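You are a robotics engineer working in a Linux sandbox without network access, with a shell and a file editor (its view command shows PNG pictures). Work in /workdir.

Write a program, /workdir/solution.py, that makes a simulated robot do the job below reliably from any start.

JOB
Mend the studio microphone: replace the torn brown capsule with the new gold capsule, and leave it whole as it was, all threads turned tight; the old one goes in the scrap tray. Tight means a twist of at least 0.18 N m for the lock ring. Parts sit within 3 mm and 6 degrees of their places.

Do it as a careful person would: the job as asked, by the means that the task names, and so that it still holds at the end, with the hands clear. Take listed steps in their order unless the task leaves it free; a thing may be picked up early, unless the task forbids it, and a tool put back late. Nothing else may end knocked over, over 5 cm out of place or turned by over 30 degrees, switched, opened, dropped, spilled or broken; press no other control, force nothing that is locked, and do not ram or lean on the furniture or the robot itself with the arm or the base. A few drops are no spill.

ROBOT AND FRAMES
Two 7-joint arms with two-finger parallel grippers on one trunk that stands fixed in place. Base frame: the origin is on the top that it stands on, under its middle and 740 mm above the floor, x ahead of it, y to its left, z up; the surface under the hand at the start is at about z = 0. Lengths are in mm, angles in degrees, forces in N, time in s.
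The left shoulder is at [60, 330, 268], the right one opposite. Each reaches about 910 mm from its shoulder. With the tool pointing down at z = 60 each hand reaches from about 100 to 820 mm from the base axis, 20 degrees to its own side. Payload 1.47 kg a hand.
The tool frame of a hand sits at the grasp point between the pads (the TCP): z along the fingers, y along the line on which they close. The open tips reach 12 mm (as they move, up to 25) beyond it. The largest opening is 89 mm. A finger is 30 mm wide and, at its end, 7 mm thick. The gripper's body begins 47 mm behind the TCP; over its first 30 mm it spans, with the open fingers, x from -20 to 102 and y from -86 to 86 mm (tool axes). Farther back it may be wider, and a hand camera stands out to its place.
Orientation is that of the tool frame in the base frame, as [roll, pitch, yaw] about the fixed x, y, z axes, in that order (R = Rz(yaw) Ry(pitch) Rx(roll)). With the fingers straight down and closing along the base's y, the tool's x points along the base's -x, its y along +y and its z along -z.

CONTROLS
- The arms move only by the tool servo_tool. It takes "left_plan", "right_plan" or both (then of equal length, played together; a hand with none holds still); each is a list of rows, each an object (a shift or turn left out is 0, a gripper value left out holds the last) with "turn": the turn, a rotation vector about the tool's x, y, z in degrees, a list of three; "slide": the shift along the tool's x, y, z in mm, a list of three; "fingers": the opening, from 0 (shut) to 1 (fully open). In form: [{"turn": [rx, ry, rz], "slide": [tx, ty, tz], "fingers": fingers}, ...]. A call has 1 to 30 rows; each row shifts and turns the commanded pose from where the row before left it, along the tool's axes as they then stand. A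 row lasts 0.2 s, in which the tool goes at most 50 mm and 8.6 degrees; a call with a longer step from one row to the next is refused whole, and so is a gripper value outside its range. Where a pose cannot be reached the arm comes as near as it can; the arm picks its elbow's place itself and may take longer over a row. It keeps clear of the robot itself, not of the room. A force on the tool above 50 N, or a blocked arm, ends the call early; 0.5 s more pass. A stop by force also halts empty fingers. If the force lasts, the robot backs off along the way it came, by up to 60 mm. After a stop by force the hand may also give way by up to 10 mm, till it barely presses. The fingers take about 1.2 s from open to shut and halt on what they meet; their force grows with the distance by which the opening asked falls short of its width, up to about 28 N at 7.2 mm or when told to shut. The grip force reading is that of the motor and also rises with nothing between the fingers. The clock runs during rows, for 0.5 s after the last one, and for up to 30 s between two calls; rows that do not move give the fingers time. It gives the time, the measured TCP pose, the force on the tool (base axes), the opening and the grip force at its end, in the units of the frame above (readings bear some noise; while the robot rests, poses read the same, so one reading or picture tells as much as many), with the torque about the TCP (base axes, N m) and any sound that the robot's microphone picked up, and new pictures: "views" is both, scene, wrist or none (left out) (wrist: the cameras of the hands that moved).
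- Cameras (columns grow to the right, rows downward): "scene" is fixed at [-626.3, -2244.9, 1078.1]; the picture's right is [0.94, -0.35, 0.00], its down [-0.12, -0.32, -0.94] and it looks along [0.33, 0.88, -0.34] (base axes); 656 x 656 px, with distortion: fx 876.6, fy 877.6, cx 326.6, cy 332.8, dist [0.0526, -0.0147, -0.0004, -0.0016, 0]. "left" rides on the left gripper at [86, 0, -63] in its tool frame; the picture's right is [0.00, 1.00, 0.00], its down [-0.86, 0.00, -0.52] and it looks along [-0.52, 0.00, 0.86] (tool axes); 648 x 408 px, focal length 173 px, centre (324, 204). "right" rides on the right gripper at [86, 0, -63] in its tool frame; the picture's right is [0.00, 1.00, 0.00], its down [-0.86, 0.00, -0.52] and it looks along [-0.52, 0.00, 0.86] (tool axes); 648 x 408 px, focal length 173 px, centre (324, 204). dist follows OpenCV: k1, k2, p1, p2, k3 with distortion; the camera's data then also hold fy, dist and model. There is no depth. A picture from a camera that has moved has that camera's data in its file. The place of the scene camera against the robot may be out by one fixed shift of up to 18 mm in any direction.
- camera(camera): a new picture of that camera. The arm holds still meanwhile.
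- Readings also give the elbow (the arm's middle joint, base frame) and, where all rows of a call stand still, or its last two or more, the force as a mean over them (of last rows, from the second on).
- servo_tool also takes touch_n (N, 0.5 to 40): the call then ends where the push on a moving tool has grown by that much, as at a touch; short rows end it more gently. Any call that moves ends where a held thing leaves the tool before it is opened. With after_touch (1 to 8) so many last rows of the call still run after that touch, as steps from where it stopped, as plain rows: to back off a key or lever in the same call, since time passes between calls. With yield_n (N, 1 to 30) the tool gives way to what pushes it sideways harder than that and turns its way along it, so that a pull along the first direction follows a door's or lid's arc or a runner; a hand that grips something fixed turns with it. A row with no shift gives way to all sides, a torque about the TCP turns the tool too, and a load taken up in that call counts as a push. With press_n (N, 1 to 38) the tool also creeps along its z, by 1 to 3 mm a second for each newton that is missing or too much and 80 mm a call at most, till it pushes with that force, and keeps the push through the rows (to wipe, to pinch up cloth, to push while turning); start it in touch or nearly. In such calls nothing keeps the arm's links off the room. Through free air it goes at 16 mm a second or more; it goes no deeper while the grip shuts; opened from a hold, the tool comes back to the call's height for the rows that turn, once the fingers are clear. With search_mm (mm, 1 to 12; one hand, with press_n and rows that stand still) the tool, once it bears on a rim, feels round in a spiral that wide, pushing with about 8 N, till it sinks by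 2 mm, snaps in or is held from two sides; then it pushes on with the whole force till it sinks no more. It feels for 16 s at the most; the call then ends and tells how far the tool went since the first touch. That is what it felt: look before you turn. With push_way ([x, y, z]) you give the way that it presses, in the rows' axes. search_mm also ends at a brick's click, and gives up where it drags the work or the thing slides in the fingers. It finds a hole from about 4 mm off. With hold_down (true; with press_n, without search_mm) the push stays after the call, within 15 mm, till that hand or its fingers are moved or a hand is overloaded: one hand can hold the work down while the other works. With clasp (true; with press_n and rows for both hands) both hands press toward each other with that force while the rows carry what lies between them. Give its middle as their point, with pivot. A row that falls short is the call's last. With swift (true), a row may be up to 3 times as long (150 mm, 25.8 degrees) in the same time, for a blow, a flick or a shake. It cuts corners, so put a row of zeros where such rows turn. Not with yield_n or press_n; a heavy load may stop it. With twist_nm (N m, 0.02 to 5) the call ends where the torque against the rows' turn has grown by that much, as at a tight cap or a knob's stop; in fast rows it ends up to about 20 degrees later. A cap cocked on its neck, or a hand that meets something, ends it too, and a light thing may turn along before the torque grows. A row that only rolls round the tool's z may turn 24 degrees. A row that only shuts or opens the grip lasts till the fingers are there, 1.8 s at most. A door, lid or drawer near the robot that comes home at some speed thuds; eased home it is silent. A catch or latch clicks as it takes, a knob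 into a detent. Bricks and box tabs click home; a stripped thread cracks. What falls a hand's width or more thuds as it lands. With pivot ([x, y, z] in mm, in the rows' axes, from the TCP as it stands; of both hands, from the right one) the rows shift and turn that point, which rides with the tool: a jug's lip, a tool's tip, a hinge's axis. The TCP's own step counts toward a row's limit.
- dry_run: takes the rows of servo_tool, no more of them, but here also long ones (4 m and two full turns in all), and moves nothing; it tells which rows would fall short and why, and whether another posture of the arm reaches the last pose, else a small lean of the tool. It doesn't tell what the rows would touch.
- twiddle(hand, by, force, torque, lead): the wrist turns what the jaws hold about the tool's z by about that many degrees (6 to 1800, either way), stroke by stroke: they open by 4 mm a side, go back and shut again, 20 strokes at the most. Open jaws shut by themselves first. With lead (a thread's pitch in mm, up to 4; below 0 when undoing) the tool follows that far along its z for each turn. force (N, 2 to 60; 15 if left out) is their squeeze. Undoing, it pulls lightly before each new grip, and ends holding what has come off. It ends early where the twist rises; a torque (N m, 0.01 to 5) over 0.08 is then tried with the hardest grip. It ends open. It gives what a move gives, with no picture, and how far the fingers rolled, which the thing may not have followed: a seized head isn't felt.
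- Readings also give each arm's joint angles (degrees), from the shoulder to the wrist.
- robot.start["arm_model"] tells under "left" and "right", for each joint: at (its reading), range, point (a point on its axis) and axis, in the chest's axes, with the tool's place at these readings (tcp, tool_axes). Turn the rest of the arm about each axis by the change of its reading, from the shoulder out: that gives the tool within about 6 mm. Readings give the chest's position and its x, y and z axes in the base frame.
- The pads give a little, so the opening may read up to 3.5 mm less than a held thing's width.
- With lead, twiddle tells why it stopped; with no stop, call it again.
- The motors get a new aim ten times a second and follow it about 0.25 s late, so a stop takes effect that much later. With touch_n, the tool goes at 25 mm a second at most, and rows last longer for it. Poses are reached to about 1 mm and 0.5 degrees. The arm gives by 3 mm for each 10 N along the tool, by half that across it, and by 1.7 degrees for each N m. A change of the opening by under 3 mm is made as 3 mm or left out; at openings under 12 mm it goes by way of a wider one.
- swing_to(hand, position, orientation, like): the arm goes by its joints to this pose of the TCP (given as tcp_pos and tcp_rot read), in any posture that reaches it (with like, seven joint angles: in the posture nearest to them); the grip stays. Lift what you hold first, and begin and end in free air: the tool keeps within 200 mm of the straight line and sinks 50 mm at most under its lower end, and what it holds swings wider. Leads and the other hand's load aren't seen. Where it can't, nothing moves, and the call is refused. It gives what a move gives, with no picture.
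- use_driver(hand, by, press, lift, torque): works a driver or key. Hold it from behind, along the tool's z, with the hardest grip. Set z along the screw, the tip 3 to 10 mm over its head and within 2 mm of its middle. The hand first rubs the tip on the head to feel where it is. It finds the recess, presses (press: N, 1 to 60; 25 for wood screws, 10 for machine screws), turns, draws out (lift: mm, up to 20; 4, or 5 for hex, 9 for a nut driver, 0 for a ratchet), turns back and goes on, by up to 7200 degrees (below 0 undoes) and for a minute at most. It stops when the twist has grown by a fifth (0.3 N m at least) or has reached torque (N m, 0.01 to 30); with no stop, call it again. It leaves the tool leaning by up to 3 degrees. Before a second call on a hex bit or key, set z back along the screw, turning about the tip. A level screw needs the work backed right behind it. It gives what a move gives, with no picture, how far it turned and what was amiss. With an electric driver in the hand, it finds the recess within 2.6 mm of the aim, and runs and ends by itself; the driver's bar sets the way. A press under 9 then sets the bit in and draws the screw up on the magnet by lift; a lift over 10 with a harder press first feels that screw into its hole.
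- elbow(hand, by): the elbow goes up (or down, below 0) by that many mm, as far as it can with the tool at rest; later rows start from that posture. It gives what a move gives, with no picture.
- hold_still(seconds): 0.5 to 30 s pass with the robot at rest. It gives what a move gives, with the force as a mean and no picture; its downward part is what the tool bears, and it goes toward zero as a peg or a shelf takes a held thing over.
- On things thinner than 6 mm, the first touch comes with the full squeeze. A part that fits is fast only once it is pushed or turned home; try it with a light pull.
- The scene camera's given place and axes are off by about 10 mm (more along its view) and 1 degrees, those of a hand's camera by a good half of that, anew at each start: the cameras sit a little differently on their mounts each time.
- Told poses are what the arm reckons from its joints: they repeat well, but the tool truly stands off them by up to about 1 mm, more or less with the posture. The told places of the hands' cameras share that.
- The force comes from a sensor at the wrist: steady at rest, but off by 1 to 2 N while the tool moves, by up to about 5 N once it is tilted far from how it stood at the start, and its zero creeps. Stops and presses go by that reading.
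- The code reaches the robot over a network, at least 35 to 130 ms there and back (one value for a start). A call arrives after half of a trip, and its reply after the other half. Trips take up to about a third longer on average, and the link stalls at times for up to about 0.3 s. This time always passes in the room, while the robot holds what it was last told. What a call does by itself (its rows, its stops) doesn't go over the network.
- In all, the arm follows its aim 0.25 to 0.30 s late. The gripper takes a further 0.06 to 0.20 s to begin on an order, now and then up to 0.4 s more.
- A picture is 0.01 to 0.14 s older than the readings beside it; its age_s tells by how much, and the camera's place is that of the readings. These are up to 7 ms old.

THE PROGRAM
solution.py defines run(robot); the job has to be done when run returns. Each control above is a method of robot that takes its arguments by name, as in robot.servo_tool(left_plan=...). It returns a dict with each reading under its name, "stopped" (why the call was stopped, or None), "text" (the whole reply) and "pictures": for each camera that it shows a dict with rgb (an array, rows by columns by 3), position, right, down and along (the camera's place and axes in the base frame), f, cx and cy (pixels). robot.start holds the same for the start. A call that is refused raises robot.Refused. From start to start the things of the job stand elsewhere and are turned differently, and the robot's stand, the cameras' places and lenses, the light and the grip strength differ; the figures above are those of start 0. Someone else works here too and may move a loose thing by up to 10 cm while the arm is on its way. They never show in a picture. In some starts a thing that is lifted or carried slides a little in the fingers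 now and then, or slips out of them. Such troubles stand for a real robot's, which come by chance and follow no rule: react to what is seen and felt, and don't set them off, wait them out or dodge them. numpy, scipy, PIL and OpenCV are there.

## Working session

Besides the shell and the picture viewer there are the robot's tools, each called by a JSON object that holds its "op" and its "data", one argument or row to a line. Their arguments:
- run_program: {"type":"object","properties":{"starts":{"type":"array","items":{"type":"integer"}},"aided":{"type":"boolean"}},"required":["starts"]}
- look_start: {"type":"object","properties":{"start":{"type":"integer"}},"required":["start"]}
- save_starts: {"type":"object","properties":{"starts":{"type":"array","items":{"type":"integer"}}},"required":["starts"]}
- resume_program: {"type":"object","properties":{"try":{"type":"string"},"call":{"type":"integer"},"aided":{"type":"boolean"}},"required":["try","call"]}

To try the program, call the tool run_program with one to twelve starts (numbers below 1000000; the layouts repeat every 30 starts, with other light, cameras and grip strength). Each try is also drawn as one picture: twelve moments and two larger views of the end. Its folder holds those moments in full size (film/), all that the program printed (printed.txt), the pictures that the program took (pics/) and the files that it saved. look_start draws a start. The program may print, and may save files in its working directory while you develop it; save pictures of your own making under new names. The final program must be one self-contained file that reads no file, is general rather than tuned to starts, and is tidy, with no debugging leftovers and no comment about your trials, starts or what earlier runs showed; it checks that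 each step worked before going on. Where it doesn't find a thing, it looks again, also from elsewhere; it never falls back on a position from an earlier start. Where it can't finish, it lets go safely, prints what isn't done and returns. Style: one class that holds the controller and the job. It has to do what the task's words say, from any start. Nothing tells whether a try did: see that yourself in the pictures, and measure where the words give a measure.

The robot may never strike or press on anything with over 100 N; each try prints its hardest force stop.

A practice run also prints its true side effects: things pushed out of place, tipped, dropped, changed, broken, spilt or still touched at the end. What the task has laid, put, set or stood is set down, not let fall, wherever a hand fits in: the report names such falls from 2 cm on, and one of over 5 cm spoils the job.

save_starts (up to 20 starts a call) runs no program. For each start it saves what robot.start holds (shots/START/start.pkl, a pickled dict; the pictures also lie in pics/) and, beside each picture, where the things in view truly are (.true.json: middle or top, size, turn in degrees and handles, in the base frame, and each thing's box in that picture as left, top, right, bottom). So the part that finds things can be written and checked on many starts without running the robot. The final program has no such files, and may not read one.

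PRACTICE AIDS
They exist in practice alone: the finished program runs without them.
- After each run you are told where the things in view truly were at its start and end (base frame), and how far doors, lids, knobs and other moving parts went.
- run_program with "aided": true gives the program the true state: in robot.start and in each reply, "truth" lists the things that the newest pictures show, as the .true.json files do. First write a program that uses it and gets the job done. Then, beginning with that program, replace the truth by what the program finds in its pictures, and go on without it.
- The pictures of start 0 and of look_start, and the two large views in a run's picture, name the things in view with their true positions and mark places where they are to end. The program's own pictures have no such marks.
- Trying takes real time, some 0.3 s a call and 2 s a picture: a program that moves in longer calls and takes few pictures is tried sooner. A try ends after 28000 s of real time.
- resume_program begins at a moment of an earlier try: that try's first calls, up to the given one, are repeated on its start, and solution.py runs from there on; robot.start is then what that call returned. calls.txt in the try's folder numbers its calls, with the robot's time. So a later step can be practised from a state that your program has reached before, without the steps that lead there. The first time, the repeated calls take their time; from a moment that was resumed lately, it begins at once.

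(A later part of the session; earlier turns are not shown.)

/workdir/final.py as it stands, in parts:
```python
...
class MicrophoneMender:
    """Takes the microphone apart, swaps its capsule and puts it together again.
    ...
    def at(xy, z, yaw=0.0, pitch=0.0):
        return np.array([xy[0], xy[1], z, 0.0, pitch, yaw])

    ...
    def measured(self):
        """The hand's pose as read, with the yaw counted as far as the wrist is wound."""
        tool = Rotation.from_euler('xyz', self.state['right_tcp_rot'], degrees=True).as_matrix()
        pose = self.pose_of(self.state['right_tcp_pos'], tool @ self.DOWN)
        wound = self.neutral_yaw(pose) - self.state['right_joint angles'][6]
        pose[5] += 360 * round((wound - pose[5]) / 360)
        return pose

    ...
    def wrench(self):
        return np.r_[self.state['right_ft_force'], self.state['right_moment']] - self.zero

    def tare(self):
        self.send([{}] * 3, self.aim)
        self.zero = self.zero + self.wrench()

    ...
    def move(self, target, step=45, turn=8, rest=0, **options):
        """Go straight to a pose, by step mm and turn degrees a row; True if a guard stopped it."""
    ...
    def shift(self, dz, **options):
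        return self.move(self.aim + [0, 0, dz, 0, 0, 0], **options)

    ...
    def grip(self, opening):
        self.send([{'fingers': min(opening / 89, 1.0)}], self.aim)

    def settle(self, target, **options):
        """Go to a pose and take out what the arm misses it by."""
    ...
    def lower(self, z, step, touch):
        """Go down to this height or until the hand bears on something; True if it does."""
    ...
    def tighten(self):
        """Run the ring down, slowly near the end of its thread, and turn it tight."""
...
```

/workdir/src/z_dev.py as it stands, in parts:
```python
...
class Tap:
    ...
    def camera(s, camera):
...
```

```bash
cd /workdir && cat src/b_vision.py; cat src/z_dev.py; cat build.sh
```

```text
    # ---------------------------------------------------------------- vision

    def look(self):
        """Take a picture with the right hand's camera."""
        picture = self.robot.camera(camera='right')['pictures']['right']
        rgb = picture['rgb'].astype(np.float32)
        view = SimpleNamespace(
            rgb=rgb, log=np.log(cv2.GaussianBlur(rgb, (0, 0), 0.8) + 12), hand=self.measured(),
            opening=self.state['right_gripper_width'], f=picture['f'],
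            centre=np.array([picture['cx'], picture['cy']]), tint=None)
        if self.mat.pose is not None:
            spots = self.project(view, self.placed(self.grid(*self.MAT_HALF - 8, 6), self.mat.pose))
            spots = spots[self.uncovered(self.cover(view, self.mat, self.mat.pose), spots)]
            if len(spots):
                mix = np.array([[1 / 3, 1, 1], [1 / 3, 0, -1], [1 / 3, -1, 0]], np.float32)
                tint = (view.log - np.median(self.sample(view.log, spots), axis=0)) @ mix
                grain = np.abs(tint[..., 0] - cv2.GaussianBlur(tint[..., 0], (0, 0), 2))
                view.tint = np.dstack([tint, cv2.medianBlur(grain, 5)])
        return view

    def camera_pose(self, view, error):
        tool = self.rotation(view.hand) @ self.DOWN
        return view.hand[:3] + tool @ (self.mount + error[:3]), tool @ self.lens @ self.rotation(error)

    def project(self, view, points, error=None):
        position, axes = self.camera_pose(view, self.camera if error is None else error)
        local = (points - position) @ axes
        return view.centre + view.f * local[..., :2] / np.maximum(local[..., 2:], 10)

    @staticmethod
    def sample(image, pixels):
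        flat = pixels.reshape(-1, pixels.shape[-2], 2).astype(np.float32)
        values = cv2.remap(image, flat, None, cv2.INTER_LINEAR, borderMode=cv2.BORDER_REPLICATE)
        return values.reshape(*pixels.shape[:-1], -1)

    @staticmethod
    def paint(mask, pixels):
        """Mark the convex hull of these pixels, a little grown."""
        hull = cv2.convexHull(np.clip(pixels, -4000, 4000).round().astype(np.int32))
        cv2.fillConvexPoly(mask, hull, 1)
        cv2.polylines(mask, [hull], True, 1, 4)

    @staticmethod
    def uncovered(mask, pixels):
        column, row = np.moveaxis(pixels.round().astype(int), -1, 0)
        return mask[row.clip(0, mask.shape[0] - 1), column.clip(0, mask.shape[1] - 1)] == 0

    def cover(self, view, thing, pose):
        """Mask of the picture's border, the hand and whatever stands in front of this thing."""
        mask = np.ones(view.rgb.shape[:2], np.uint8)
        if thing is self.held:
            foot = self.project(view, view.hand[:3] - [0, 0, thing.grip - 8])
            mask[5:int(foot[1]) if thing is self.foam else None] = 0
            return mask
        mask[5:int(0.8 * len(mask)), 5:-5] = 0
        for side in (-1, 1):
            tip = self.box(16, 6.5, -25, 20) + [0, side * (view.opening / 2 + 6.5), 0]
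            link = self.box(18, 24, 12, 50) + [-2, side * (view.opening / 2 + 26), 0]
            for solid in (tip, link):
                self.paint(mask, self.project(view, self.placed(solid, view.hand)))
        eye = self.camera_pose(view, self.camera)[0]
        depth = np.inf if thing is self.mat else np.linalg.norm(self.middle(thing, pose) - eye)
        for other in self.things:
            if other is self.held:
                solids = [self.placed(points - [0, 0, other.grip], view.hand)
                          for points, _ in other.solids]
            elif other is thing or other.pose is None:
                continue
            elif np.linalg.norm(self.middle(other, other.pose) - eye) < depth:
                solids = [self.placed(points, other.pose) for points, _ in other.solids]
            else:
                continue
            for solid in solids:
                self.paint(mask, self.project(view, solid))
        return mask

    def outline(self, view, thing, pose, gap):
        """Points on a thing's outline, gap pixels apart, with outward normals and contrasts."""
        own = np.zeros(view.rgb.shape[:2], np.uint8)
        pieces = []
        for points, contrast in reversed(thing.solids):
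            pixels = self.project(view, self.placed(points, pose))
            if contrast is not None:
                start = cv2.convexHull(pixels.astype(np.float32), returnPoints=False).ravel()
                end = np.roll(start, -1)
                side = pixels[end] - pixels[start]
                length = np.linalg.norm(side, axis=1) + 1e-9
                run = np.r_[0, np.cumsum(length)]
                along = np.linspace(0, run[-1], int(np.clip(run[-1] / gap, 24, 1200 / gap)), False)
                k = np.searchsorted(run, along, 'right') - 1
                share = ((along - run[k]) / length[k])[:, None]
                edge = points[start[k]] * (1 - share) + points[end[k]] * share
                normal = side[k, ::-1] * [1, -1] / length[k, None]
                clear = self.uncovered(own, self.project(view, self.placed(edge, pose)))
                pieces.append(np.c_[edge, normal, np.tile(contrast, (len(k), 1))][clear])
            self.paint(own, pixels)
        return np.split(np.vstack(pieces), [3, 5], axis=1)

    @staticmethod
    def strength(change, contrast):
        """How strong a change of colour is, counting only the way that the contrast allows."""
        return np.where(contrast.any(-1), (change * contrast).sum(-1).clip(0),
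                        np.linalg.norm(change, axis=-1))

    def match(self, view, thing, pose, offsets=np.zeros((1, 3)), slack=2.0):
        """How well the picture shows the thing at each offset from this pose, from 0 to 1."""
        points, normal, contrast = self.outline(view, thing, pose, 3 * slack)
        pixels = self.project(view, self.placed(points, pose) + offsets[:, None])
        visible = self.uncovered(self.cover(view, thing, pose), pixels)
        across, along = slack * normal, slack * normal[:, ::-1] * [1, -1]
        outside, inside, ahead, behind = (self.sample(view.log, pixels + step)
                                          for step in (across, -across, along, -along))
        edge = self.strength(outside - inside, contrast) - np.linalg.norm(ahead - behind, axis=-1)
        needed = 12 if thing is self.held else 0.6 * len(points)
        weight = visible / np.maximum(visible.sum(1, keepdims=True), needed)
        score = (np.tanh(edge.clip(0) / 0.15) * weight).sum(1)
        if thing.tint and view.tint is not None and thing is not self.held:
            middle = pixels.mean(1, keepdims=True)
            tints = np.array([self.sample(view.tint, middle + share * (pixels - middle))
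                              for share in (0.5, 0.8)])
            fitting = ((tints > thing.tint[0]) & (tints < thing.tint[1])).all(-1).mean(0)
            score *= ((fitting * weight).sum(1) / 0.5).clip(0, 1)
        return score

    def search(self, view, thing, poses, offsets, slack=2.0):
        """The best match among these poses, each shifted by all offsets."""
        best = (0.0, poses[0])
        for pose in poses:
            scores = self.match(view, thing, pose, offsets, slack)
            if scores.max() > best[0]:
                best = (scores.max(), pose + np.r_[offsets[scores.argmax()], 0, 0, 0])
        return best[1]

    def edges(self, view, thing, pose, reach):
        """Pair outline points with the picture's edges that lie within reach pixels of them."""
        points, normal, contrast = self.outline(view, thing, pose, 2)
        pixels = self.project(view, self.placed(points, pose))
        steps = np.arange(-reach - 1, reach + 1.01, 0.5)
        line = pixels + steps[:, None, None] * normal
        profile = np.mean([self.sample(view.rgb, line + k * normal[:, ::-1] * [1, -1])
                           for k in (-1, 0, 1)], axis=0)
        slope, steps = self.strength(profile[2:] - profile[:-2], contrast), steps[1:-1]
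        peak = 1 + (slope * np.exp(-0.5 * (steps[:, None] / reach) ** 2))[1:-1].argmax(0)
        before, top, after = (slope[peak + k, np.arange(len(peak))] for k in (-1, 0, 1))
        shift = (before - after) / np.minimum(before - 2 * top + after, -1e-6)
        found = pixels + normal * (steps[peak] + 0.25 * shift.clip(-1, 1))[:, None]
        good = top >= np.maximum(np.maximum(before, after), 3)
        good &= self.uncovered(self.cover(view, thing, pose), pixels)
        return points[good], found[good], normal[good]

    def fit(self, views, thing, pose, spread, reaches=(4, 2, 2)):
        """Fit a thing's pose to edges; spread says how uncertain each of its figures is.

        With six more entries in spread, the camera's mount is calibrated along with it.
        """
        prior = np.r_[pose, self.camera]
        free = np.flatnonzero(spread)
        stiffness = np.asarray(spread, float)[free] ** -2
        guess = prior.copy()

        def misses(pairs, values):
            return np.concatenate([
                ((self.project(view, self.placed(points, values[:6]), values[6:]) - found)
                 * normal).sum(1) for view, (points, found, normal) in zip(views, pairs)])

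        for reach in reaches:
            pairs = [self.edges(view, thing, guess[:6], reach) for view in views]
            noise = max(0.3, reach / 6)
            for width in (2, 1, 1, 1):
                miss = misses(pairs, guess)
                slopes = np.array([(misses(pairs, guess + 0.05 * unit) - miss) / 0.05
                                   for unit in np.eye(12)[free]])
                weighted = slopes / (1 + (miss / (noise * width)) ** 2) / (2 * noise) ** 2
                guess[free] -= np.linalg.solve(weighted @ slopes.T + np.diag(stiffness),
                                               weighted @ miss + stiffness * (guess - prior)[free])
            self.camera = guess[6:].copy()
        return guess[:6]

    def spot(self, view, thing, near=None):
        """Where a thing stands, near a given pose or anywhere on the mat; None if it isn't seen."""
        if near is None:
            cells = self.placed(self.grid(*self.MAT_HALF - 10, 30), self.mat.pose)
            yaws = self.mat.pose[5] + np.array([0, 45, -45, 90] if thing.keyed else [0])
            poses = [self.at(cell, self.MAT_Z, yaw) for cell in cells
                     if self.room(cell, thing) > -25 for yaw in yaws]
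        else:
            poses = [near]
        pose = self.search(view, thing, poses, self.grid(15, 15, 3))
        pose = self.fit([view], thing, pose, [4, 4, 0, 0, 0, thing.keyed * 5])
        pose[5] = (pose[5] + 90) % 180 - 90
        seen = self.match(view, thing, pose)[0] > self.SEEN and self.room(pose, thing) > -20
        return pose if seen else None

    def height_error(self, view, part, pose, lowest, highest):
        """By how much a part stands higher than this pose, and how well it matches there."""
        rises = np.arange(lowest, highest + 0.1, 1.0)
        scores = self.match(view, part, pose, np.outer(rises, [0, 0, 1]))
        guess = pose + [0, 0, rises[(scores - 0.003 * np.abs(rises)).argmax()], 0, 0, 0]
        found = self.fit([view], part, guess, [0.3, 0.3, 3, 0, 0, 0], (2, 2))
        return found[2] - pose[2], self.match(view, part, found)[0]



import contextlib, pickle, traceback, sys
np.set_printoptions(precision=1, suppress=True, linewidth=200)
TN = {'gold capsule in its holder': 'new gold capsule', 'microphone': 'studio microphone', 'gold capsule': 'new gold capsule', 'torn capsule': 'torn brown capsule'}
class Tap:
    def __init__(s, r): s.r = r; s.start = r.start; s.Refused = r.Refused; s.shots = []; s.T = {}; s.st = r.start; s.n = 0; s.fresh = {}
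    def servo_tool(s, **k):
        s.n += 1; s.st = s.r.servo_tool(**k); stop = s.st['stopped']
        h = [l for l in s.st['text'].splitlines() if l.startswith('heard')]
        if h or (stop and "row's line" not in stop and 'torque' not in stop): print('   !', s.n, s.st['clock'], h, (stop or '')[:90], s.st['right_tcp_pos'], s.st['right_gripper_width'])
        return s.st
    def camera(s, camera):
        s.n += 1; r = s.r.camera(camera=camera); pic = dict(r['pictures'][camera]); pic['png'] = cv2.imencode('.png', pic.pop('rgb'))[1]
        f = sys._getframe(2); tag = []
        while f and len(tag) < 3:
            if f.f_code.co_name not in ('look', 'wrapped', 'attempt', 'run', '<genexpr>'): tag.append(f.f_code.co_name)
            f = f.f_back
        s.shots.append({'tag': '/'.join(tag[::-1]), 'cam': camera, 'pic': pic, 'n': s.n, 'st': {k: v for k, v in s.st.items() if k not in ('pictures', 'truth', 'arm_model')}, 'truth': r.get('truth')})
        s.fresh = {x['name']: x for x in r.get('truth', []) if 'centre' in x}; s.T.update(s.fresh)
        return r
class Dev(MicrophoneMender):
    def tr(s, thing):
        t = s.robot.fresh.get(TN.get(thing.name, thing.name))
        return '' if not t else f"T{np.array(t['centre'][:2]).astype(int)} z{t['foot_top_z'][0]:.0f} y{t['yaw'] + 90:.0f} t{t['tilt']}"
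    def say(s, *a): print(f"{s.state['clock']:.0f} c{s.robot.n} s{len(s.robot.shots) - 1}", *a)
    def attempt(s, step, *a):
        s.say('STEP', step.__name__, a[0].name if a else ''); return super().attempt(step, *a)
    def survey(s):
        super().survey(); s.say('cam', s.camera, 'mat', s.mat.pose, *[f'{t.name} {t.pose}' for t in (s.mic, s.tray, s.holder, s.spare)])
    def spot(s, view, thing, near=None):
        p = super().spot(view, thing, near)
        s.say('spot', thing.name, 'wide' if near is None else 'near', None if p is None else f'{p[[0, 1, 5]]} q{s.match(view, thing, p)[0]:.2f}', s.tr(thing)); return p
    def height_error(s, view, part, pose, a, b):
        r = super().height_error(view, part, pose, a, b); s.say('height', part.name, 'err %.1f q%.2f' % r, s.tr(part), 'tcp', s.measured()[:3]); return r
    def lower(s, z, step, touch):
        r = super().lower(z, step, touch); s.say('lower', round(z, 1), r, s.measured()[:3]); return r
    def feed(s, dz, count, done):
        L = []
        def d(f): L.append(f'{s.measured()[2]:.1f}:{f:.1f}'); return done(f)
        r = super().feed(dz, count, d); s.say('feed', dz, r, *L[-7:]); return r
    def grip(s, w):
        m = s.wrench()[5]; super().grip(w)
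        if w < 57 or abs(m) > .1: s.say('grip', w, s.state['right_gripper_width'], 'Mz %.2f' % m, 'undone %.0f' % s.undone, s.measured()[[0, 1, 2, 5]])
    def gauge_slot(s):
        super().gauge_slot(); s.say('slot yaw %.1f' % s.mic.pose[5], s.tr(s.old))
    def tray_litter(s):
        r = super().tray_litter(); s.say('litter %.2f' % r); return r
    def parking_place(s, part):
        p = super().parking_place(part); s.say('place', p[:2] - s.mic.pose[:2]); return p
def run(robot):
    tap = Tap(robot)
    with open('log.txt', 'w') as f, contextlib.redirect_stdout(f):
        try: m = Dev(tap); m.run(); m.say('END')
        except Exception: print('CRASH', traceback.format_exc()[-900:])
        finally: pickle.dump(tap.shots, open('shots.pkl', 'wb'))
    print(*[l[:200] for l in open('log.txt') if l.startswith(('Trying', 'Stopped', 'The mic', 'CRASH'))], end='')
#!/bin/sh
cd /workdir/src; cat a_head.py b_vision.py c_motion.py d_job.py > ../final.py
if [ "$1" = final ]; then cp ../final.py ../solution.py; else cat ../final.py z_dev.py $2 > ../solution.py; fi
python3 -m py_compile ../solution.py && wc -l ../final.py
```

```bash
cd /workdir && ls runs | tail -12; ls runs/025_start54; sed -n 70,100p runs/025_start54/calls.txt | cut -c1-260; echo; cat runs/025_start54/log.txt | head -80 | cut -c1-220
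```

```text
023_start7
023_start9
024_start30
024_start35
025_start30
025_start31
025_start32
025_start35
025_start39
025_start40
025_start45
025_start54
calls.txt
film
film.png
log.txt
pics
printed.txt
shots.pkl
solution.py
70 118.9 s servo_tool
71 119.7 s servo_tool
72 120.8 s servo_tool
73 124.0 s servo_tool
74 125.2 s servo_tool
75 126.9 s servo_tool
76 131.3 s servo_tool
77 132.4 s servo_tool
78 133.2 s servo_tool
79 134.4 s servo_tool
80 137.6 s servo_tool
81 138.7 s servo_tool
82 140.6 s servo_tool
83 145.0 s servo_tool
84 146.2 s servo_tool
85 150.6 s servo_tool
86 152.2 s servo_tool
87 153.7 s servo_tool
88 155.3 s servo_tool
89 157.2 s servo_tool
90 159.2 s servo_tool
91 160.7 s servo_tool
92 161.5 s servo_tool
93 162.3 s servo_tool
94 163.8 s servo_tool
95 164.6 s servo_tool
96 165.4 s servo_tool

1 c1 s-1 STEP survey 
1 c3 s1 spot microphone wide [314.6 124.    0.3] q0.95 T[305 130] z12 y0 t0
16 c17 s8 spot scrap tray wide [380.1 -58.9   0. ] q0.91 T[380 -60] z12 y0 t0
16 c17 s8 spot scrap tray wide [380.1 -58.4  -0.3] q0.95 T[380 -60] z12 y0 t0
16 c17 s8 spot scrap tray wide [379.5 -58.4   0.9] q0.92 T[380 -60] z12 y0 t0
16 c17 s8 spot gold capsule in its holder wide [325.8 259.3  -0.5] q0.65 T[325 260] z22 y0 t0
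16 c17 s8 spot gold capsule in its holder wide [386.2 315.2  89. ] q0.80 T[325 260] z22 y0 t0
16 c17 s8 spot gold capsule in its holder wide [272.8  73.2  45.8] q0.67 T[325 260] z22 y0 t0
16 c17 s8 spot empty holder wide [384.5 328.4  90. ] q0.92 
16 c17 s8 spot empty holder wide [386.  329.   -3.4] q0.96 
16 c17 s8 spot empty holder wide [297.3  55.1 -44.8] q0.54 
16 c17 s8 cam [ 10.4   1.9 -13.3  -0.1  -0.    0.2] mat [305.4 129.9  12.    0.    0.   -0. ] microphone [305.4 129.8  12.    0.    0.    0.3] scrap tray [379.8 -58.6  12.    0.    0.   -0.1] gold capsule in its holder [
16 c17 s8 STEP take_off windscreen
39 c20 s9 spot microphone near [305.2 130.    0.3] q0.94 T[305 130] z12 y0 t0
45 c23 s9 lower 195.0 False [305.3 130.6 195.1]
49 c28 s9 grip 56.3 56.5 Mz -0.01 undone 0 [305.1 130.4 195.2  -0.1]
54 c31 s10 height windscreen err -4.0 q0.85 T[304 130] z236 y1 t2 tcp [305.2 130.1 275.5]
54 c31 s10 place [99.7 79.8]
57 c34 s11 height windscreen err -7.0 q0.83 T[404 211] z34 y2 t2 tcp [405.2 210.9  76.1]
64 c38 s11 lower 43.0 True [404.6 209.8  54.1]
66 c41 s12 spot windscreen near [404.8 210.9   0. ] q0.88 T[404 210] z12 y2 t0
66 c41 s12 STEP take_off lock ring
70 c45 s13 spot microphone near [305.3 130.4   0.3] q0.96 T[305 130] z12 y0 t0
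77 c50 s13 lower 166.0 True [305.4 130.4 171.9]
84 c53 s13 grip 0 57.5 Mz 0.00 undone 0 [ 305.2  130.1  173.2 -270. ]
100 c61 s13 grip 0 57.5 Mz 0.00 undone 270 [ 305.2  130.5  173.7 -270.1]
113 c68 s13 grip 0 57.5 Mz 0.00 undone 540 [ 305.2  130.2  174.3 -270.1]
127 c75 s13 grip 0 57.5 Mz 0.00 undone 810 [ 305.2  130.5  175.3 -270. ]
141 c82 s13 grip 0 57.5 Mz 0.00 undone 1080 [ 305.2  130.8  175.9 -270. ]
151 c85 s13 place [ -0.3 139.9]
   ! 87 153.7 [] stopped in row 5 (right hand): the held thing left the tool; the commanded pose is now the [300.3, 292.3, 185.8] 78.0
Trying again: the lock ring has slipped out
   ! 89 157.2 ['heard: thud']  [301.1, 292.2, 188.3] 88.8
Trying again: a pose is out of reach
Trying again: a pose is out of reach
Stopped: a pose is out of reach. Not done: take off the lock ring; take off the head basket; take off the inner screen; scrap the torn capsule; fit the gold one; put the inner screen back; put the head basket back; put t
165 c96 s13 END
```

```bash
cd /workdir && cat > solution.py <<'EOF'
def run(robot):
    print(robot.start['text'][:900])
    r = robot.camera(camera='right')
    for t in r.get('truth', []):
        print(t['name'], t.get('centre'), t.get('foot_top_z'), t.get('tilt'))
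    r = robot.camera(camera='scene')
    for t in r.get('truth', []):
        print(t['name'], t.get('centre'), t.get('foot_top_z'), t.get('tilt'))
EOF
sed -n 1,60p runs/025_start45/log.txt | cut -c1-200 | tail -32
```

```text
146 c79 s13 grip 0 57.6 Mz 0.00 undone 810 [ 304.1  -19.5  174.2 -270.2]
159 c86 s13 grip 0 57.6 Mz 0.00 undone 1080 [ 304.3  -19.3  174.7 -270.2]
169 c89 s13 place [-100.3  -60.5]
   ! 91 172.3 [] stopped in row 5 (right hand): the force on the tool passed its limit at 52 N (the reading [206.2, -66.9, 183.6] 56.0
Trying again: stopped in row 5 (right hand): the force on the tool passed its limit at 52 N (the readings are from after the stop); the commanded pose is now the measured one
   ! 93 176.8 ['heard: thud, thud']  [205.5, -67.1, 266.4] 55.6
177 c93 s13 place [-100.3  -60.5]
186 c101 s13 lower 37.0 True [204.6 -80.7  66.8]
188 c104 s14 spot lock ring near None T[ 270 -138] z3 y49 t90
188 c104 s14 spot lock ring wide [ 277.7 -148.9    0.1] q0.59 T[ 270 -138] z3 y49 t90
188 c104 s14 STEP take_off head basket
192 c108 s15 spot microphone near [300.2 -16.2  -0.3] q0.99 T[302 -17] z12 y4 t0
193 c110 s16 spot microphone near [300.4 -16.2  -0.3] q0.98 T[302 -17] z12 y4 t0
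199 c113 s16 lower 185.0 False [300.  -16.  184.7]
202 c115 s16 grip 0 27.6 Mz 0.00 undone 1350 [300.  -16.3 185.   -0.1]
Trying again: the jaws missed the head basket
206 c118 s16 grip 41.6 41.6 Mz 0.01 undone 1350 [300.  -16.2 185.   -0.1]
210 c121 s17 spot microphone near [300.4 -16.4  -0.3] q0.97 T[302 -17] z12 y4 t0
215 c124 s17 lower 185.0 False [300.3 -16.2 183.9]
218 c126 s17 grip 0 27.2 Mz 0.01 undone 1350 [300.3 -16.1 184.3  -0.1]
Trying again: the jaws missed the head basket
222 c129 s17 grip 41.2 40.8 Mz 0.00 undone 1350 [300.3 -16.2 184.2  -0.1]
226 c132 s18 spot microphone near [300.8 -16.3  -0.3] q0.97 T[302 -17] z12 y4 t0
231 c135 s18 lower 185.0 False [300.1 -15.9 184.9]
236 c140 s18 grip 0 27.6 Mz 0.01 undone 1350 [300.1 -16.2 185.2  -0.1]
Trying again: the jaws missed the head basket
240 c143 s18 grip 41.6 41.6 Mz 0.01 undone 1350 [300.1 -16.2 185.2  -0.1]
244 c146 s19 spot microphone near [300.5 -16.2  -0.3] q0.98 T[302 -17] z12 y4 t0
252 c152 s19 lower 185.0 False [300.6 -16.1 184.9]
255 c154 s19 grip 0 27.6 Mz 0.00 undone 1350 [300.6 -16.1 185.3  -0.1]
Stopped: the jaws missed the head basket. Not done: take off the head basket; take off the inner screen; scrap the torn capsule; fit the gold one; put the inner screen back; put the head basket back; 
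256 c155 s19 END
```

{"op": "resume_program", "data": {
  "try": "025_start54",
  "call": 85,
  "aided": true
}}

```text
start 54: the program ran to its end; ended at 151 s after 2 calls; force stops 0; side effects: mic ring is still touched; picture: runs/026_start54/film.png
truly, at the start (base frame, mm): windscreen middle [305.0, 130.0, 199.0], turned -90.0 degrees; new gold capsule middle [325.0, 260.0, 44.0], turned -90.0 degrees; lock ring middle [305.0, 130.0, 151.0], turned -90.0 degrees; mic scrap top [380.0, -60.0, 16.0], turned -90.0 degrees; studio microphone middle [305.0, 130.0, 90.0], turned -90.0 degrees; scrap tray middle [380.0, -60.0, 23.0], turned -90.0 degrees; microphone board middle [305.0, 130.0, 16.0], turned -90.0 degrees
truly, at the end (base frame, mm): inner screen middle [307.0, 130.0, 181.0], turned -90.0 degrees; head basket middle [307.0, 130.0, 229.0], turned -90.0 degrees; windscreen middle [404.0, 210.0, 49.0], turned -88.0 degrees; new gold capsule middle [325.0, 260.0, 44.0], turned -90.0 degrees; lock ring middle [304.0, 130.0, 253.0], turned 180.0 degrees; mic scrap top [380.0, -60.0, 16.0], turned -90.0 degrees; studio microphone middle [305.0, 130.0, 90.0], turned -90.0 degrees; microphone board middle [305.0, 130.0, 16.0], turned -90.0 degrees; scrap tray middle [380.0, -60.0, 23.0], turned -90.0 degrees; microphone leaflet middle [560.0, 317.0, 133.0], turned -90.0 degrees
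clock: 150.6
left_tcp_pos: [228.7, 692.6, 417.2]
left_tcp_rot: [-180.0, 0.2, -179.1]
left_ft_force: [-0.3, -0.3, 0.0]
left_moment: [0.05, -0.05, 0.0]
left_gripper_width: 88.8
left_grasp_force: 0.0
left_joint angles: [-95.0, -14.2, 24.6, 99.0, 6.1, 93.9, 110.2]
left_elbow: [83.8, 306.0, 564.0]
right_tcp_pos: [304.6, 130.2, 272.2]
right_tcp_rot: [-179.8, -0.1, 179.9]
right_ft_force: [0.1, 0.0, -0.4]
right_moment: [0.0, 0.03, 0.01]
right_gripper_width: 57.5
right_grasp_force: 27.7
right_joint angles: [43.8, 9.2, 19.8, 98.9, -3.3, 72.6, -115.6]
right_elbow: [117.0, -250.8, 548.9]
right joints allow a turn about the tool's z of: [290.0, -60.0]
chest position: [0.1, -0.1, 268.0]
chest axes: [[1.0, 0.0, 0.0], [0.0, 1.0, 0.0], [0.0, 0.0, 1.0]]
inner screen [307.0, 130.0, 181.0] [152.0, 211.0] 4
head basket [307.0, 130.0, 229.0] [194.0, 263.0] 4
windscreen [404.0, 210.0, 49.0] [12.0, 85.0] 0
new gold capsule [325.0, 260.0, 44.0] [22.0, 65.0] 0
lock ring [304.0, 130.0, 253.0] [245.0, 261.0] 0
mic scrap None None None
studio microphone [305.0, 130.0, 90.0] [12.0, 168.0] 0
microphone board [305.0, 130.0, 16.0] [0.0, 31.0] 0
scrap tray [380.0, -60.0, 23.0] [12.0, 34.0] 0
microphone leaflet [560.0, 317.0, 133.0] [0.0, 265.0] 0
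inner screen [307.0, 130.0, 181.0] [152.0, 211.0] 4
head basket [307.0, 130.0, 229.0] [194.0, 263.0] 4
windscreen [404.0, 210.0, 49.0] [12.0, 85.0] 0
new gold capsule [325.0, 260.0, 44.0] [22.0, 65.0] 0
lock ring [304.0, 130.0, 253.0] [245.0, 261.0] 0
mic scrap None None None
studio microphone [305.0, 130.0, 90.0] [12.0, 168.0] 0
microphone board [305.0, 130.0, 16.0] [0.0, 31.0] 0
scrap tray [380.0, -60.0, 23.0] [12.0, 34.0] 0
microphone leaflet [560.0, 317.0, 133.0] [0.0, 265.0] 0
```

```bash
cd /workdir && cat final.py > solution.py && cat >> solution.py <<'EOF'

def run(robot):
    m = MicrophoneMender(robot) if 'right' in robot.start.get('pictures', {}) else None
    if m is None:
        st = dict(robot.start); st['pictures'] = robot.camera(camera='right')['pictures']
        class R: pass
        r = R(); r.start = st; r.servo_tool = robot.servo_tool; r.camera = robot.camera; r.Refused = robot.Refused
        m = MicrophoneMender(r)
    def T(tag):
        r = robot.camera(camera='right')
        print(tag, m.measured().round(1), m.wrench().round(2), [(t['name'][:6], t['centre'][:2], t['foot_top_z'], t['tilt']) for t in r['truth'] if t['name'] in ('inner screen', 'head basket', 'lock ring')])
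    m.mic.pose = np.array([305.3, 130, 12, 0, 0, 0.])
    T('start')
    m.shift(-3.5); m.grip(72); T('open')
    m.move(m.at(m.mic.pose, 197)); m.tare(); m.grip(0); T('grip')
    m.tare()
    print(m.shift(20, step=3, touch_n=9)); T('up20')
    print(m.shift(80, step=5, touch_n=9)); T('up100')
    m.move(m.at((305, 0), 297)); m.move(m.at((305, 0), 90)); T('over')
    print(m.lower(12 + 45 - 2, 2, 3)); T('low')
    m.grip(62); m.shift(80); T('parked')
    m.shift(-80); m.move(m.at((305, 0), 57)); m.grip(0); m.shift(20, step=3); T('picked')
    m.move(m.at((305, 0), 297)); m.settle(m.at(m.mic.pose, 297)); T('back')
    print(m.lower(197 - 1.5, 2.5, 3.5)); T('on')
    m.grip(72); T('let go')
    m.move(m.at(m.mic.pose, 181))
    m.lower(166, 1, 2.5)
    centre = m.aim[:3] + [0, 0, 1.5]
    m.reach_ring = lambda: centre
    m.undone = 1350
    m.top = lambda: 218
    m.tighten(); print(m.undone); T('tight')
EOF
```

```text
(no output)
```

{"op": "resume_program", "data": {
  "try": "025_start54",
  "call": 84,
  "aided": true
}}

```text
start 54: the program ran to its end; ended at 304 s after 98 calls; force stops 0; side effects: none; picture: runs/027_start54/film.png
truly, at the start (base frame, mm): windscreen middle [305.0, 130.0, 199.0], turned -90.0 degrees; new gold capsule middle [325.0, 260.0, 44.0], turned -90.0 degrees; lock ring middle [305.0, 130.0, 151.0], turned -90.0 degrees; mic scrap top [380.0, -60.0, 16.0], turned -90.0 degrees; studio microphone middle [305.0, 130.0, 90.0], turned -90.0 degrees; scrap tray middle [380.0, -60.0, 23.0], turned -90.0 degrees; microphone board middle [305.0, 130.0, 16.0], turned -90.0 degrees
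truly, at the end (base frame, mm): head basket middle [305.0, 130.0, 185.0], turned -90.0 degrees; windscreen middle [404.0, 210.0, 49.0], turned -88.0 degrees; new gold capsule middle [325.0, 260.0, 44.0], turned -90.0 degrees; lock ring middle [305.0, 130.0, 151.0], turned 168.0 degrees; mic scrap top [380.0, -60.0, 16.0], turned -90.0 degrees; studio microphone middle [305.0, 130.0, 90.0], turned -90.0 degrees; microphone board middle [305.0, 130.0, 16.0], turned -90.0 degrees; scrap tray middle [380.0, -60.0, 23.0], turned -90.0 degrees; microphone leaflet middle [560.0, 317.0, 133.0], turned -90.0 degrees
[('head b', [305.0, 130.0], [152.0, 218.0], 0), ('lock r', [305.0, 130.0], [149.0, 165.0], 0)]
grip [ 3.052e+02  1.292e+02  1.972e+02  4.000e-01  0.000e+00 -1.000e-01] [-0.4   0.    0.1  -0.03 -0.05  0.  ] [('head b', [305.0, 129.0], [152.0, 218.0], 0), ('lock r', [305.0, 130.0], [149.0, 165.0], 0)]
False
up20 [ 3.059e+02  1.296e+02  2.174e+02  4.000e-01  0.000e+00 -1.000e-01] [ 0.1   0.   -0.8  -0.01 -0.01  0.  ] [('head b', [305.0, 130.0], [172.0, 238.0], 0), ('lock r', [305.0, 130.0], [163.0, 179.0], 0)]
False
up100 [ 3.053e+02  1.291e+02  2.977e+02  4.000e-01  0.000e+00 -1.000e-01] [ 0.   -0.1  -0.8   0.02 -0.02  0.  ] [('inner ', [305.0, 130.0], [152.0, 208.0], 0), ('head b', [305.0, 129.0], [252.0, 318.0], 0), ('lock r', [305.0, 130.0], [243.0, 259.0], 0)]
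over [ 3.058e+02 -4.000e-01  8.910e+01  4.000e-01  0.000e+00 -1.000e-01] [ 0.1  -0.2  -0.7   0.02 -0.    0.  ] [('head b', [305.0, -1.0], [44.0, 110.0], 0), ('lock r', [304.0, 0.0], [35.0, 51.0], 0)]
True
low [ 3.051e+02 -3.000e-01  5.730e+01  4.000e-01  0.000e+00 -1.000e-01] [0.7  0.2  1.2  0.   0.04 0.02] [('head b', [305.0, 0.0], [12.0, 78.0], 0), ('lock r', [304.0, 0.0], [12.0, 28.0], 0)]
parked [ 3.056e+02 -1.000e+00  1.373e+02  4.000e-01 -1.000e-01 -1.000e-01] [ 0.1  -0.3   0.5   0.04  0.03  0.01] [('inner ', [305.0, 130.0], [152.0, 208.0], 0), ('head b', [305.0, 0.0], [12.0, 78.0], 0), ('lock r', [304.0, 0.0], [12.0, 28.0], 0)]
picked [ 3.057e+02 -0.000e+00  7.750e+01  4.000e-01  0.000e+00 -1.000e-01] [ 0.2  -0.1   0.3   0.02  0.05  0.01] [('head b', [305.0, 0.0], [32.0, 98.0], 0), ('lock r', [304.0, 0.0], [23.0, 39.0], 0)]
back [ 3.051e+02  1.303e+02  2.982e+02  3.000e-01  0.000e+00 -1.000e-01] [ 0.2  -0.2   0.2   0.03  0.05  0.01] [('inner ', [305.0, 130.0], [152.0, 208.0], 0), ('head b', [305.0, 131.0], [253.0, 319.0], 0), ('lock r', [304.0, 132.0], [244.0, 260.0], 0)]
False
on [ 3.052e+02  1.308e+02  1.970e+02  3.000e-01  0.000e+00 -1.000e-01] [ 0.    0.1   0.5  -0.02 -0.01  0.02] [('head b', [304.0, 131.0], [152.0, 219.0], 1), ('lock r', [305.0, 130.0], [149.0, 165.0], 0)]
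let go [ 3.052e+02  1.308e+02  1.970e+02  3.000e-01  0.000e+00 -1.000e-01] [ 0.1   0.1   0.8  -0.01  0.01  0.02] [('head b', [304.0, 131.0], [152.0, 218.0], 0), ('lock r', [305.0, 130.0], [149.0, 165.0], 0)]
259.7
tight [ 3.059e+02  1.297e+02  2.582e+02 -1.000e-01  1.000e-01  3.000e-01] [ 0.1   0.1   0.1  -0.01  0.02  0.01] [('head b', [305.0, 130.0], [152.0, 218.0], 0), ('lock r', [305.0, 130.0], [143.0, 159.0], 0)]
```

```bash
cd /workdir && ls && for s in 30 31 32 35 39 40; do echo "== $s"; grep -E "Trying|!|height|slot|feed|litter|Mz 0\.[1-9]|None|wide" runs/025_start$s/log.txt | grep -v "^1[0-9] c1[0-9] " | cut -c1-170 | awk 'NR>1' | sed -e 's/ tcp.*//' -e 's/^\([0-9]*\) c[0-9]* /\1 /' | head -34; done
```

```text
__pycache__
build.sh
cams.py
dev
final.py
mont.py
pics
runs
shots
solution.py
src
start0
v
== 30
58 s10 height windscreen err -2.6 q0.87 T[305  79] z237 y0 t0
61 s11 height windscreen err -5.3 q0.73 T[204 159] z35 y0 t0
242 s21 slot yaw 3.2 T[305  80] z159 y0 t0
   ! 164 263.9 ['heard: pop']  [306.4, 80.3, 202.3] 27.6
264 s22 feed 1.2 True 194.3:2.7 194.3:5.9 194.3:9.0 194.4:14.2 194.4:15.5 202.3:0.5
283 s25 litter 0.17
310 s28 height gold capsule err -0.7 q0.87 T[303  79] z191 y3 t0
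325 s28 feed -1.5 True 203.5:0.2 202.2:0.3 200.3:0.0 199.1:0.2 198.0:0.1 196.0:0.6 195.9:2.7
   ! 232 343.0 ['heard: snap']  [304.1, 78.9, 225.6] 0.0
343 s28 feed -2 True 227.3:4.3 226.9:7.6 226.8:11.0 226.7:14.2 226.6:16.8 226.4:19.2 225.6:21.2
378 s32 height inner screen err -0.1 q0.85 T[305  79] z152 y0 t0
415 s36 height head basket err 0.6 q0.75 T[305  80] z152 y0 t0
548 s39 grip 67.7 67.7 Mz 0.33 undone 267 [ 305.5   79.5  171.2 -272.2]
   ! 371 571.1 [] stopped in row 1 (right hand): the held thing left the tool; the commanded pose is now the [205.8, 159.1, 45.8] 56.4
574 s41 height windscreen err -1.0 q0.76 T[205 159] z24 y0 t0
577 s43 height windscreen err -2.4 q0.83 T[304  79] z239 y0 t0
593 s45 height windscreen err -0.2 q0.89 T[305  80] z162 y3 t0
== 31
20 s8 spot scrap tray wide [ 377.7 -109.5   -0.7] q0.93 T[ 380 -110] z12 y0 t0
20 s8 spot scrap tray wide [ 378.8 -109.2   -0.6] q0.94 T[ 380 -110] z12 y0 t0
20 s8 spot scrap tray wide [ 378.3 -108.9   -0.8] q0.87 T[ 380 -110] z12 y0 t0
20 s8 spot gold capsule in its holder wide [325.9 209.4   0.3] q0.87 T[325 210] z22 y0 t0
20 s8 spot gold capsule in its holder wide [325.3 210.1  -0. ] q0.93 T[325 210] z22 y0 t0
20 s8 spot gold capsule in its holder wide None T[325 210] z22 y0 t0
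20 s8 spot empty holder wide [385.8 279.1   0.1] q0.99 
20 s8 spot empty holder wide [385.8 279.4 -89.7] q0.95 
20 s8 spot empty holder wide None 
   ! 29 57.8 [] stopped in row 10 (right hand): the held thing left the tool; the commanded pose is now th [304.7, 80.1, 241.9] 56.4
58 s10 height windscreen err -1.8 q0.71 T[305  80] z204 y0 t1
60 s11 height windscreen err -2.9 q0.81 T[305  80] z236 y0 t1
63 s12 height windscreen err -3.7 q0.77 T[204  20] z35 y0 t1
245 s22 slot yaw 0.8 T[305  80] z159 y0 t0
   ! 169 269.1 ['heard: pop']  [305.8, 80.3, 204.4] 27.6
269 s23 feed 1.2 True 194.0:5.5 194.0:10.2 194.0:12.1 194.0:15.0 194.1:16.4 194.0:19.5 204.4:0.6
291 s26 litter 0.16
312 s29 height gold capsule err -0.6 q0.91 T[305  79] z192 y2 t0
327 s29 feed -1.5 True 204.2:0.1 203.0:0.1 201.1:0.6 199.7:0.1 197.8:0.1 196.6:0.2 195.8:2.4
   ! 232 348.1 ['heard: snap']  [305.7, 78.9, 226.1] 0.0
348 s29 feed -2 True 227.2:11.0 227.1:14.7 227.0:17.7 226.9:20.4 226.8:23.4 226.5:26.0 226.1:29.0
387 s33 height inner screen err -1.0 q0.76 T[305  79] z152 y1 t0
420 s37 height head basket err -0.4 q0.90 T[305  80] z152 y1 t0
565 s40 grip 67.7 67.6 Mz 0.28 undone 228 [304.9  79.7 173.3 -41.7]
   ! 375 580.9 [] stopped in row 1 (right hand): the held thing left the tool; the commanded pose is now the [205.4, 21.1, 45.0] 56.7
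584 s42 height windscreen err -0.6 q0.70 T[204  21] z24 y0 t0
587 s44 height windscreen err -1.4 q0.73 T[303  80] z241 y0 t0
604 s46 height windscreen err -0.0 q0.86 T[305  80] z162 y0 t0
== 32
57 s10 height windscreen err -3.9 q0.87 T[306  79] z236 y1 t1
61 s11 height windscreen err -3.7 q0.90 T[204   0] z37 y1 t1
248 s21 slot yaw -2.4 T[305  80] z159 y0 t0
   ! 166 270.7 ['heard: pop']  [307.1, 82.7, 204.4] 27.7
271 s22 feed 1.2 True 194.0:8.1 194.0:12.0 194.0:14.3 194.1:17.8 194.2:20.1 194.2:21.1 204.4:0.8
292 s25 litter 0.17
314 s28 height gold capsule err -1.1 q0.88 T[305  81] z191 y-3 t0
328 s28 feed -1.5 True 202.9:0.2 201.7:0.1 200.5:0.1 198.3:0.2 197.2:0.2 196.2:0.4 196.2:4.4
   ! 230 349.5 ['heard: snap']  [304.6, 80.8, 225.8] 0.0
350 s28 feed -2 True 227.3:12.5 227.2:14.9 227.2:17.6 227.1:20.3 227.0:23.7 226.8:26.1 225.8:26.8
391 s32 height inner screen err -0.5 q0.82 T[304  80] z152 y0 t0
429 s36 height head basket err 0.0 q0.81 T[305  80] z152 y0 t0
566 s39 grip 67.7 67.6 Mz 0.29 undone 264 [305.   79.6 173.3  -5.9]
   ! 379 580.4 [] stopped in row 1 (right hand): the held thing left the tool; the commanded pose is now the [205.3, -0.1, 45.5] 56.6
583 s41 height windscreen err -0.9 q0.71 T[205   0] z24 y1 t0
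586 s43 height windscreen err -1.4 q0.89 T[304  80] z241 y1 t0
600 s45 height windscreen err 0.0 q0.96 T[305  80] z162 y-2 t0
== 35
55 s10 height windscreen err -2.0 q0.91 T[305 180] z238 y1 t1
59 s11 height windscreen err -3.1 q0.89 T[205 100] z37 y1 t1
244 s21 slot yaw -1.4 T[305 180] z159 y0 t0
   ! 164 266.5 ['heard: pop']  [305.0, 182.4, 206.3] 27.6
266 s22 feed 1.2 True 194.2:10.8 194.2:15.4 194.3:17.0 194.2:19.1 194.3:20.1 194.3:21.4 206.3:0.9
286 s25 litter 0.16
312 s28 height gold capsule err -0.3 q0.87 T[305 180] z192 y-1 t2
327 s28 feed -1.5 True 204.0:0.1 201.7:0.3 201.2:1.3 199.2:0.9 198.1:0.3 196.0:0.8 196.0:2.8
   ! 236 351.3 ['heard: snap']  [305.3, 180.0, 226.3] 0.0
351 s28 feed -2 True 227.7:16.2 227.7:18.8 227.6:21.4 227.5:24.3 227.4:26.3 226.9:28.7 226.3:30.7
391 s32 height inner screen err -0.7 q0.80 T[305 180] z152 y-15 t0
431 s36 height head basket err 0.3 q0.74 T[306 180] z152 y15 t0
563 s39 grip 67.7 67.6 Mz 0.30 undone 263 [305.  180.1 173.6  -7. ]
   ! 386 580.1 [] stopped in row 1 (right hand): the held thing left the tool; the commanded pose is now the [205.2, 100.1, 45.4] 58.8
583 s41 height windscreen err -0.8 q0.76 T[205  99] z23 y1 t0
586 s43 height windscreen err -3.1 q0.94 T[305 180] z238 y0 t0
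604 s45 height windscreen err -0.7 q0.91 T[304 180] z162 y2 t0
== 39
20 s8 spot scrap tray wide [ 379.6 -108.9   -0.4] q0.94 T[ 380 -110] z12 y0 t0
20 s8 spot scrap tray wide [ 379.7 -108.5   -0.4] q0.96 T[ 380 -110] z12 y0 t0
20 s8 spot scrap tray wide [ 378.7 -107.9   -0.3] q0.92 T[ 380 -110] z12 y0 t0
20 s8 spot gold capsule in its holder wide [325.7 210.    0.5] q0.82 T[325 210] z22 y0 t0
20 s8 spot gold capsule in its holder wide [325.6 210.2  -0.8] q0.91 T[325 210] z22 y0 t0
20 s8 spot gold capsule in its holder wide [431.9 282.    0.9] q0.64 T[325 210] z22 y0 t0
20 s8 spot empty holder wide [385.8 279.    0. ] q0.98 
20 s8 spot empty holder wide [386.6 280.4  -0.3] q0.92 
20 s8 spot empty holder wide None 
62 s10 height windscreen err -0.9 q0.81 T[305  80] z239 y0 t0
66 s11 height windscreen err -3.0 q0.79 T[204   1] z37 y0 t0
263 s21 slot yaw -0.6 T[305  80] z159 y0 t0
   ! 171 284.7 ['heard: pop']  [305.9, 80.8, 200.4] 27.6
285 s22 feed 1.2 True 194.3:2.9 194.3:6.0 194.3:10.3 194.3:14.9 200.4:0.1
306 s25 litter 0.17
331 s28 height gold capsule err -0.8 q0.91 T[305  79] z191 y-1 t0
345 s28 feed -1.5 True 203.5:0.2 202.4:0.2 200.3:0.0 199.0:0.0 196.8:0.1 196.3:0.9 196.2:4.0
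   ! 235 367.4 ['heard: snap']  [305.7, 79.0, 226.0] 0.0
367 s28 feed -2 True 227.2:11.6 227.1:14.7 227.1:17.1 226.9:20.0 226.9:21.2 226.7:24.1 226.0:26.6
412 s32 height inner screen err -1.1 q0.83 T[305  80] z152 y8 t0
455 s36 height head basket err 0.4 q0.87 T[306  81] z152 y0 t0
608 s39 grip 67.7 67.6 Mz 0.30 undone 226 [305.4  79.9 173.4 -43.8]
   ! 397 628.5 [] stopped in row 2 (right hand): the held thing left the tool; the commanded pose is now the [205.1, 2.1, 45.7] 56.7
630 s41 height windscreen err -1.6 q0.64 T[204   2] z23 y0 t0
634 s43 height windscreen err -4.5 q0.86 T[304  80] z238 y0 t0
653 s45 height windscreen err 0.7 q0.84 T[305  80] z162 y0 t0
== 40
21 s8 spot scrap tray wide [ 379.9 -158.8    0.1] q0.93 T[ 380 -160] z12 y0 t0
21 s8 spot scrap tray wide [ 380.5 -159.3    0. ] q0.97 T[ 380 -160] z12 y0 t0
21 s8 spot scrap tray wide [ 379.2 -158.2    0.3] q0.90 T[ 380 -160] z12 y0 t0
21 s8 spot gold capsule in its holder wide [324.4 160.1   0.8] q0.81 T[325 160] z22 y0 t0
21 s8 spot gold capsule in its holder wide [324.6 159.7  -0.1] q0.80 T[325 160] z22 y0 t0
21 s8 spot gold capsule in its holder wide [433.6 241.3   1. ] q0.55 T[325 160] z22 y0 t0
21 s8 spot empty holder wide [384.1 229.7  89.9] q0.99 
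21 s8 spot empty holder wide [384.4 229.4 -89.8] q0.95 
21 s8 spot empty holder wide [301.6 -30.3  45.6] q0.47 
58 s10 height windscreen err -7.4 q0.84 T[305  29] z233 y0 t0
61 s11 height windscreen err -9.2 q0.78 T[204 109] z31 y0 t0
249 s21 slot yaw -2.2 T[305  30] z159 y0 t0
   ! 169 269.7 ['heard: pop']  [306.6, 31.8, 200.8] 27.6
270 s22 feed 1.2 True 194.1:3.3 194.1:6.3 194.1:9.5 194.1:11.7 200.8:1.1
289 s25 litter 0.16
314 s28 height gold capsule err -0.6 q0.93 T[306  30] z191 y-3 t0
328 s28 feed -1.5 True 203.2:0.2 202.0:0.3 199.5:0.1 198.5:0.1 197.1:0.0 195.9:0.1 195.8:4.0
   ! 233 347.1 ['heard: snap']  [304.8, 29.5, 226.2] 0.0
347 s28 feed -2 True 227.5:8.5 227.4:11.2 227.3:14.3 227.1:17.1 227.0:20.0 226.9:22.6 226.2:23.8
385 s32 height inner screen err -2.0 q0.84 T[305  29] z152 y0 t0
420 s36 height head basket err 0.0 q0.79 T[306  30] z152 y0 t0
559 s39 grip 67.7 67.6 Mz 0.29 undone 264 [305.5  30.2 173.2  -5.8]
   ! 386 577.0 [] stopped in row 1 (right hand): the held thing left the tool; the commanded pose is now the [205.4, 109.9, 45.4] 56.9
580 s41 height windscreen err -0.8 q0.67 T[205 110] z24 y0 t0
583 s43 height windscreen err -4.1 q0.94 T[304  30] z238 y1 t0
600 s45 height windscreen err 0.3 q0.89 T[306  30] z162 y6 t0
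```

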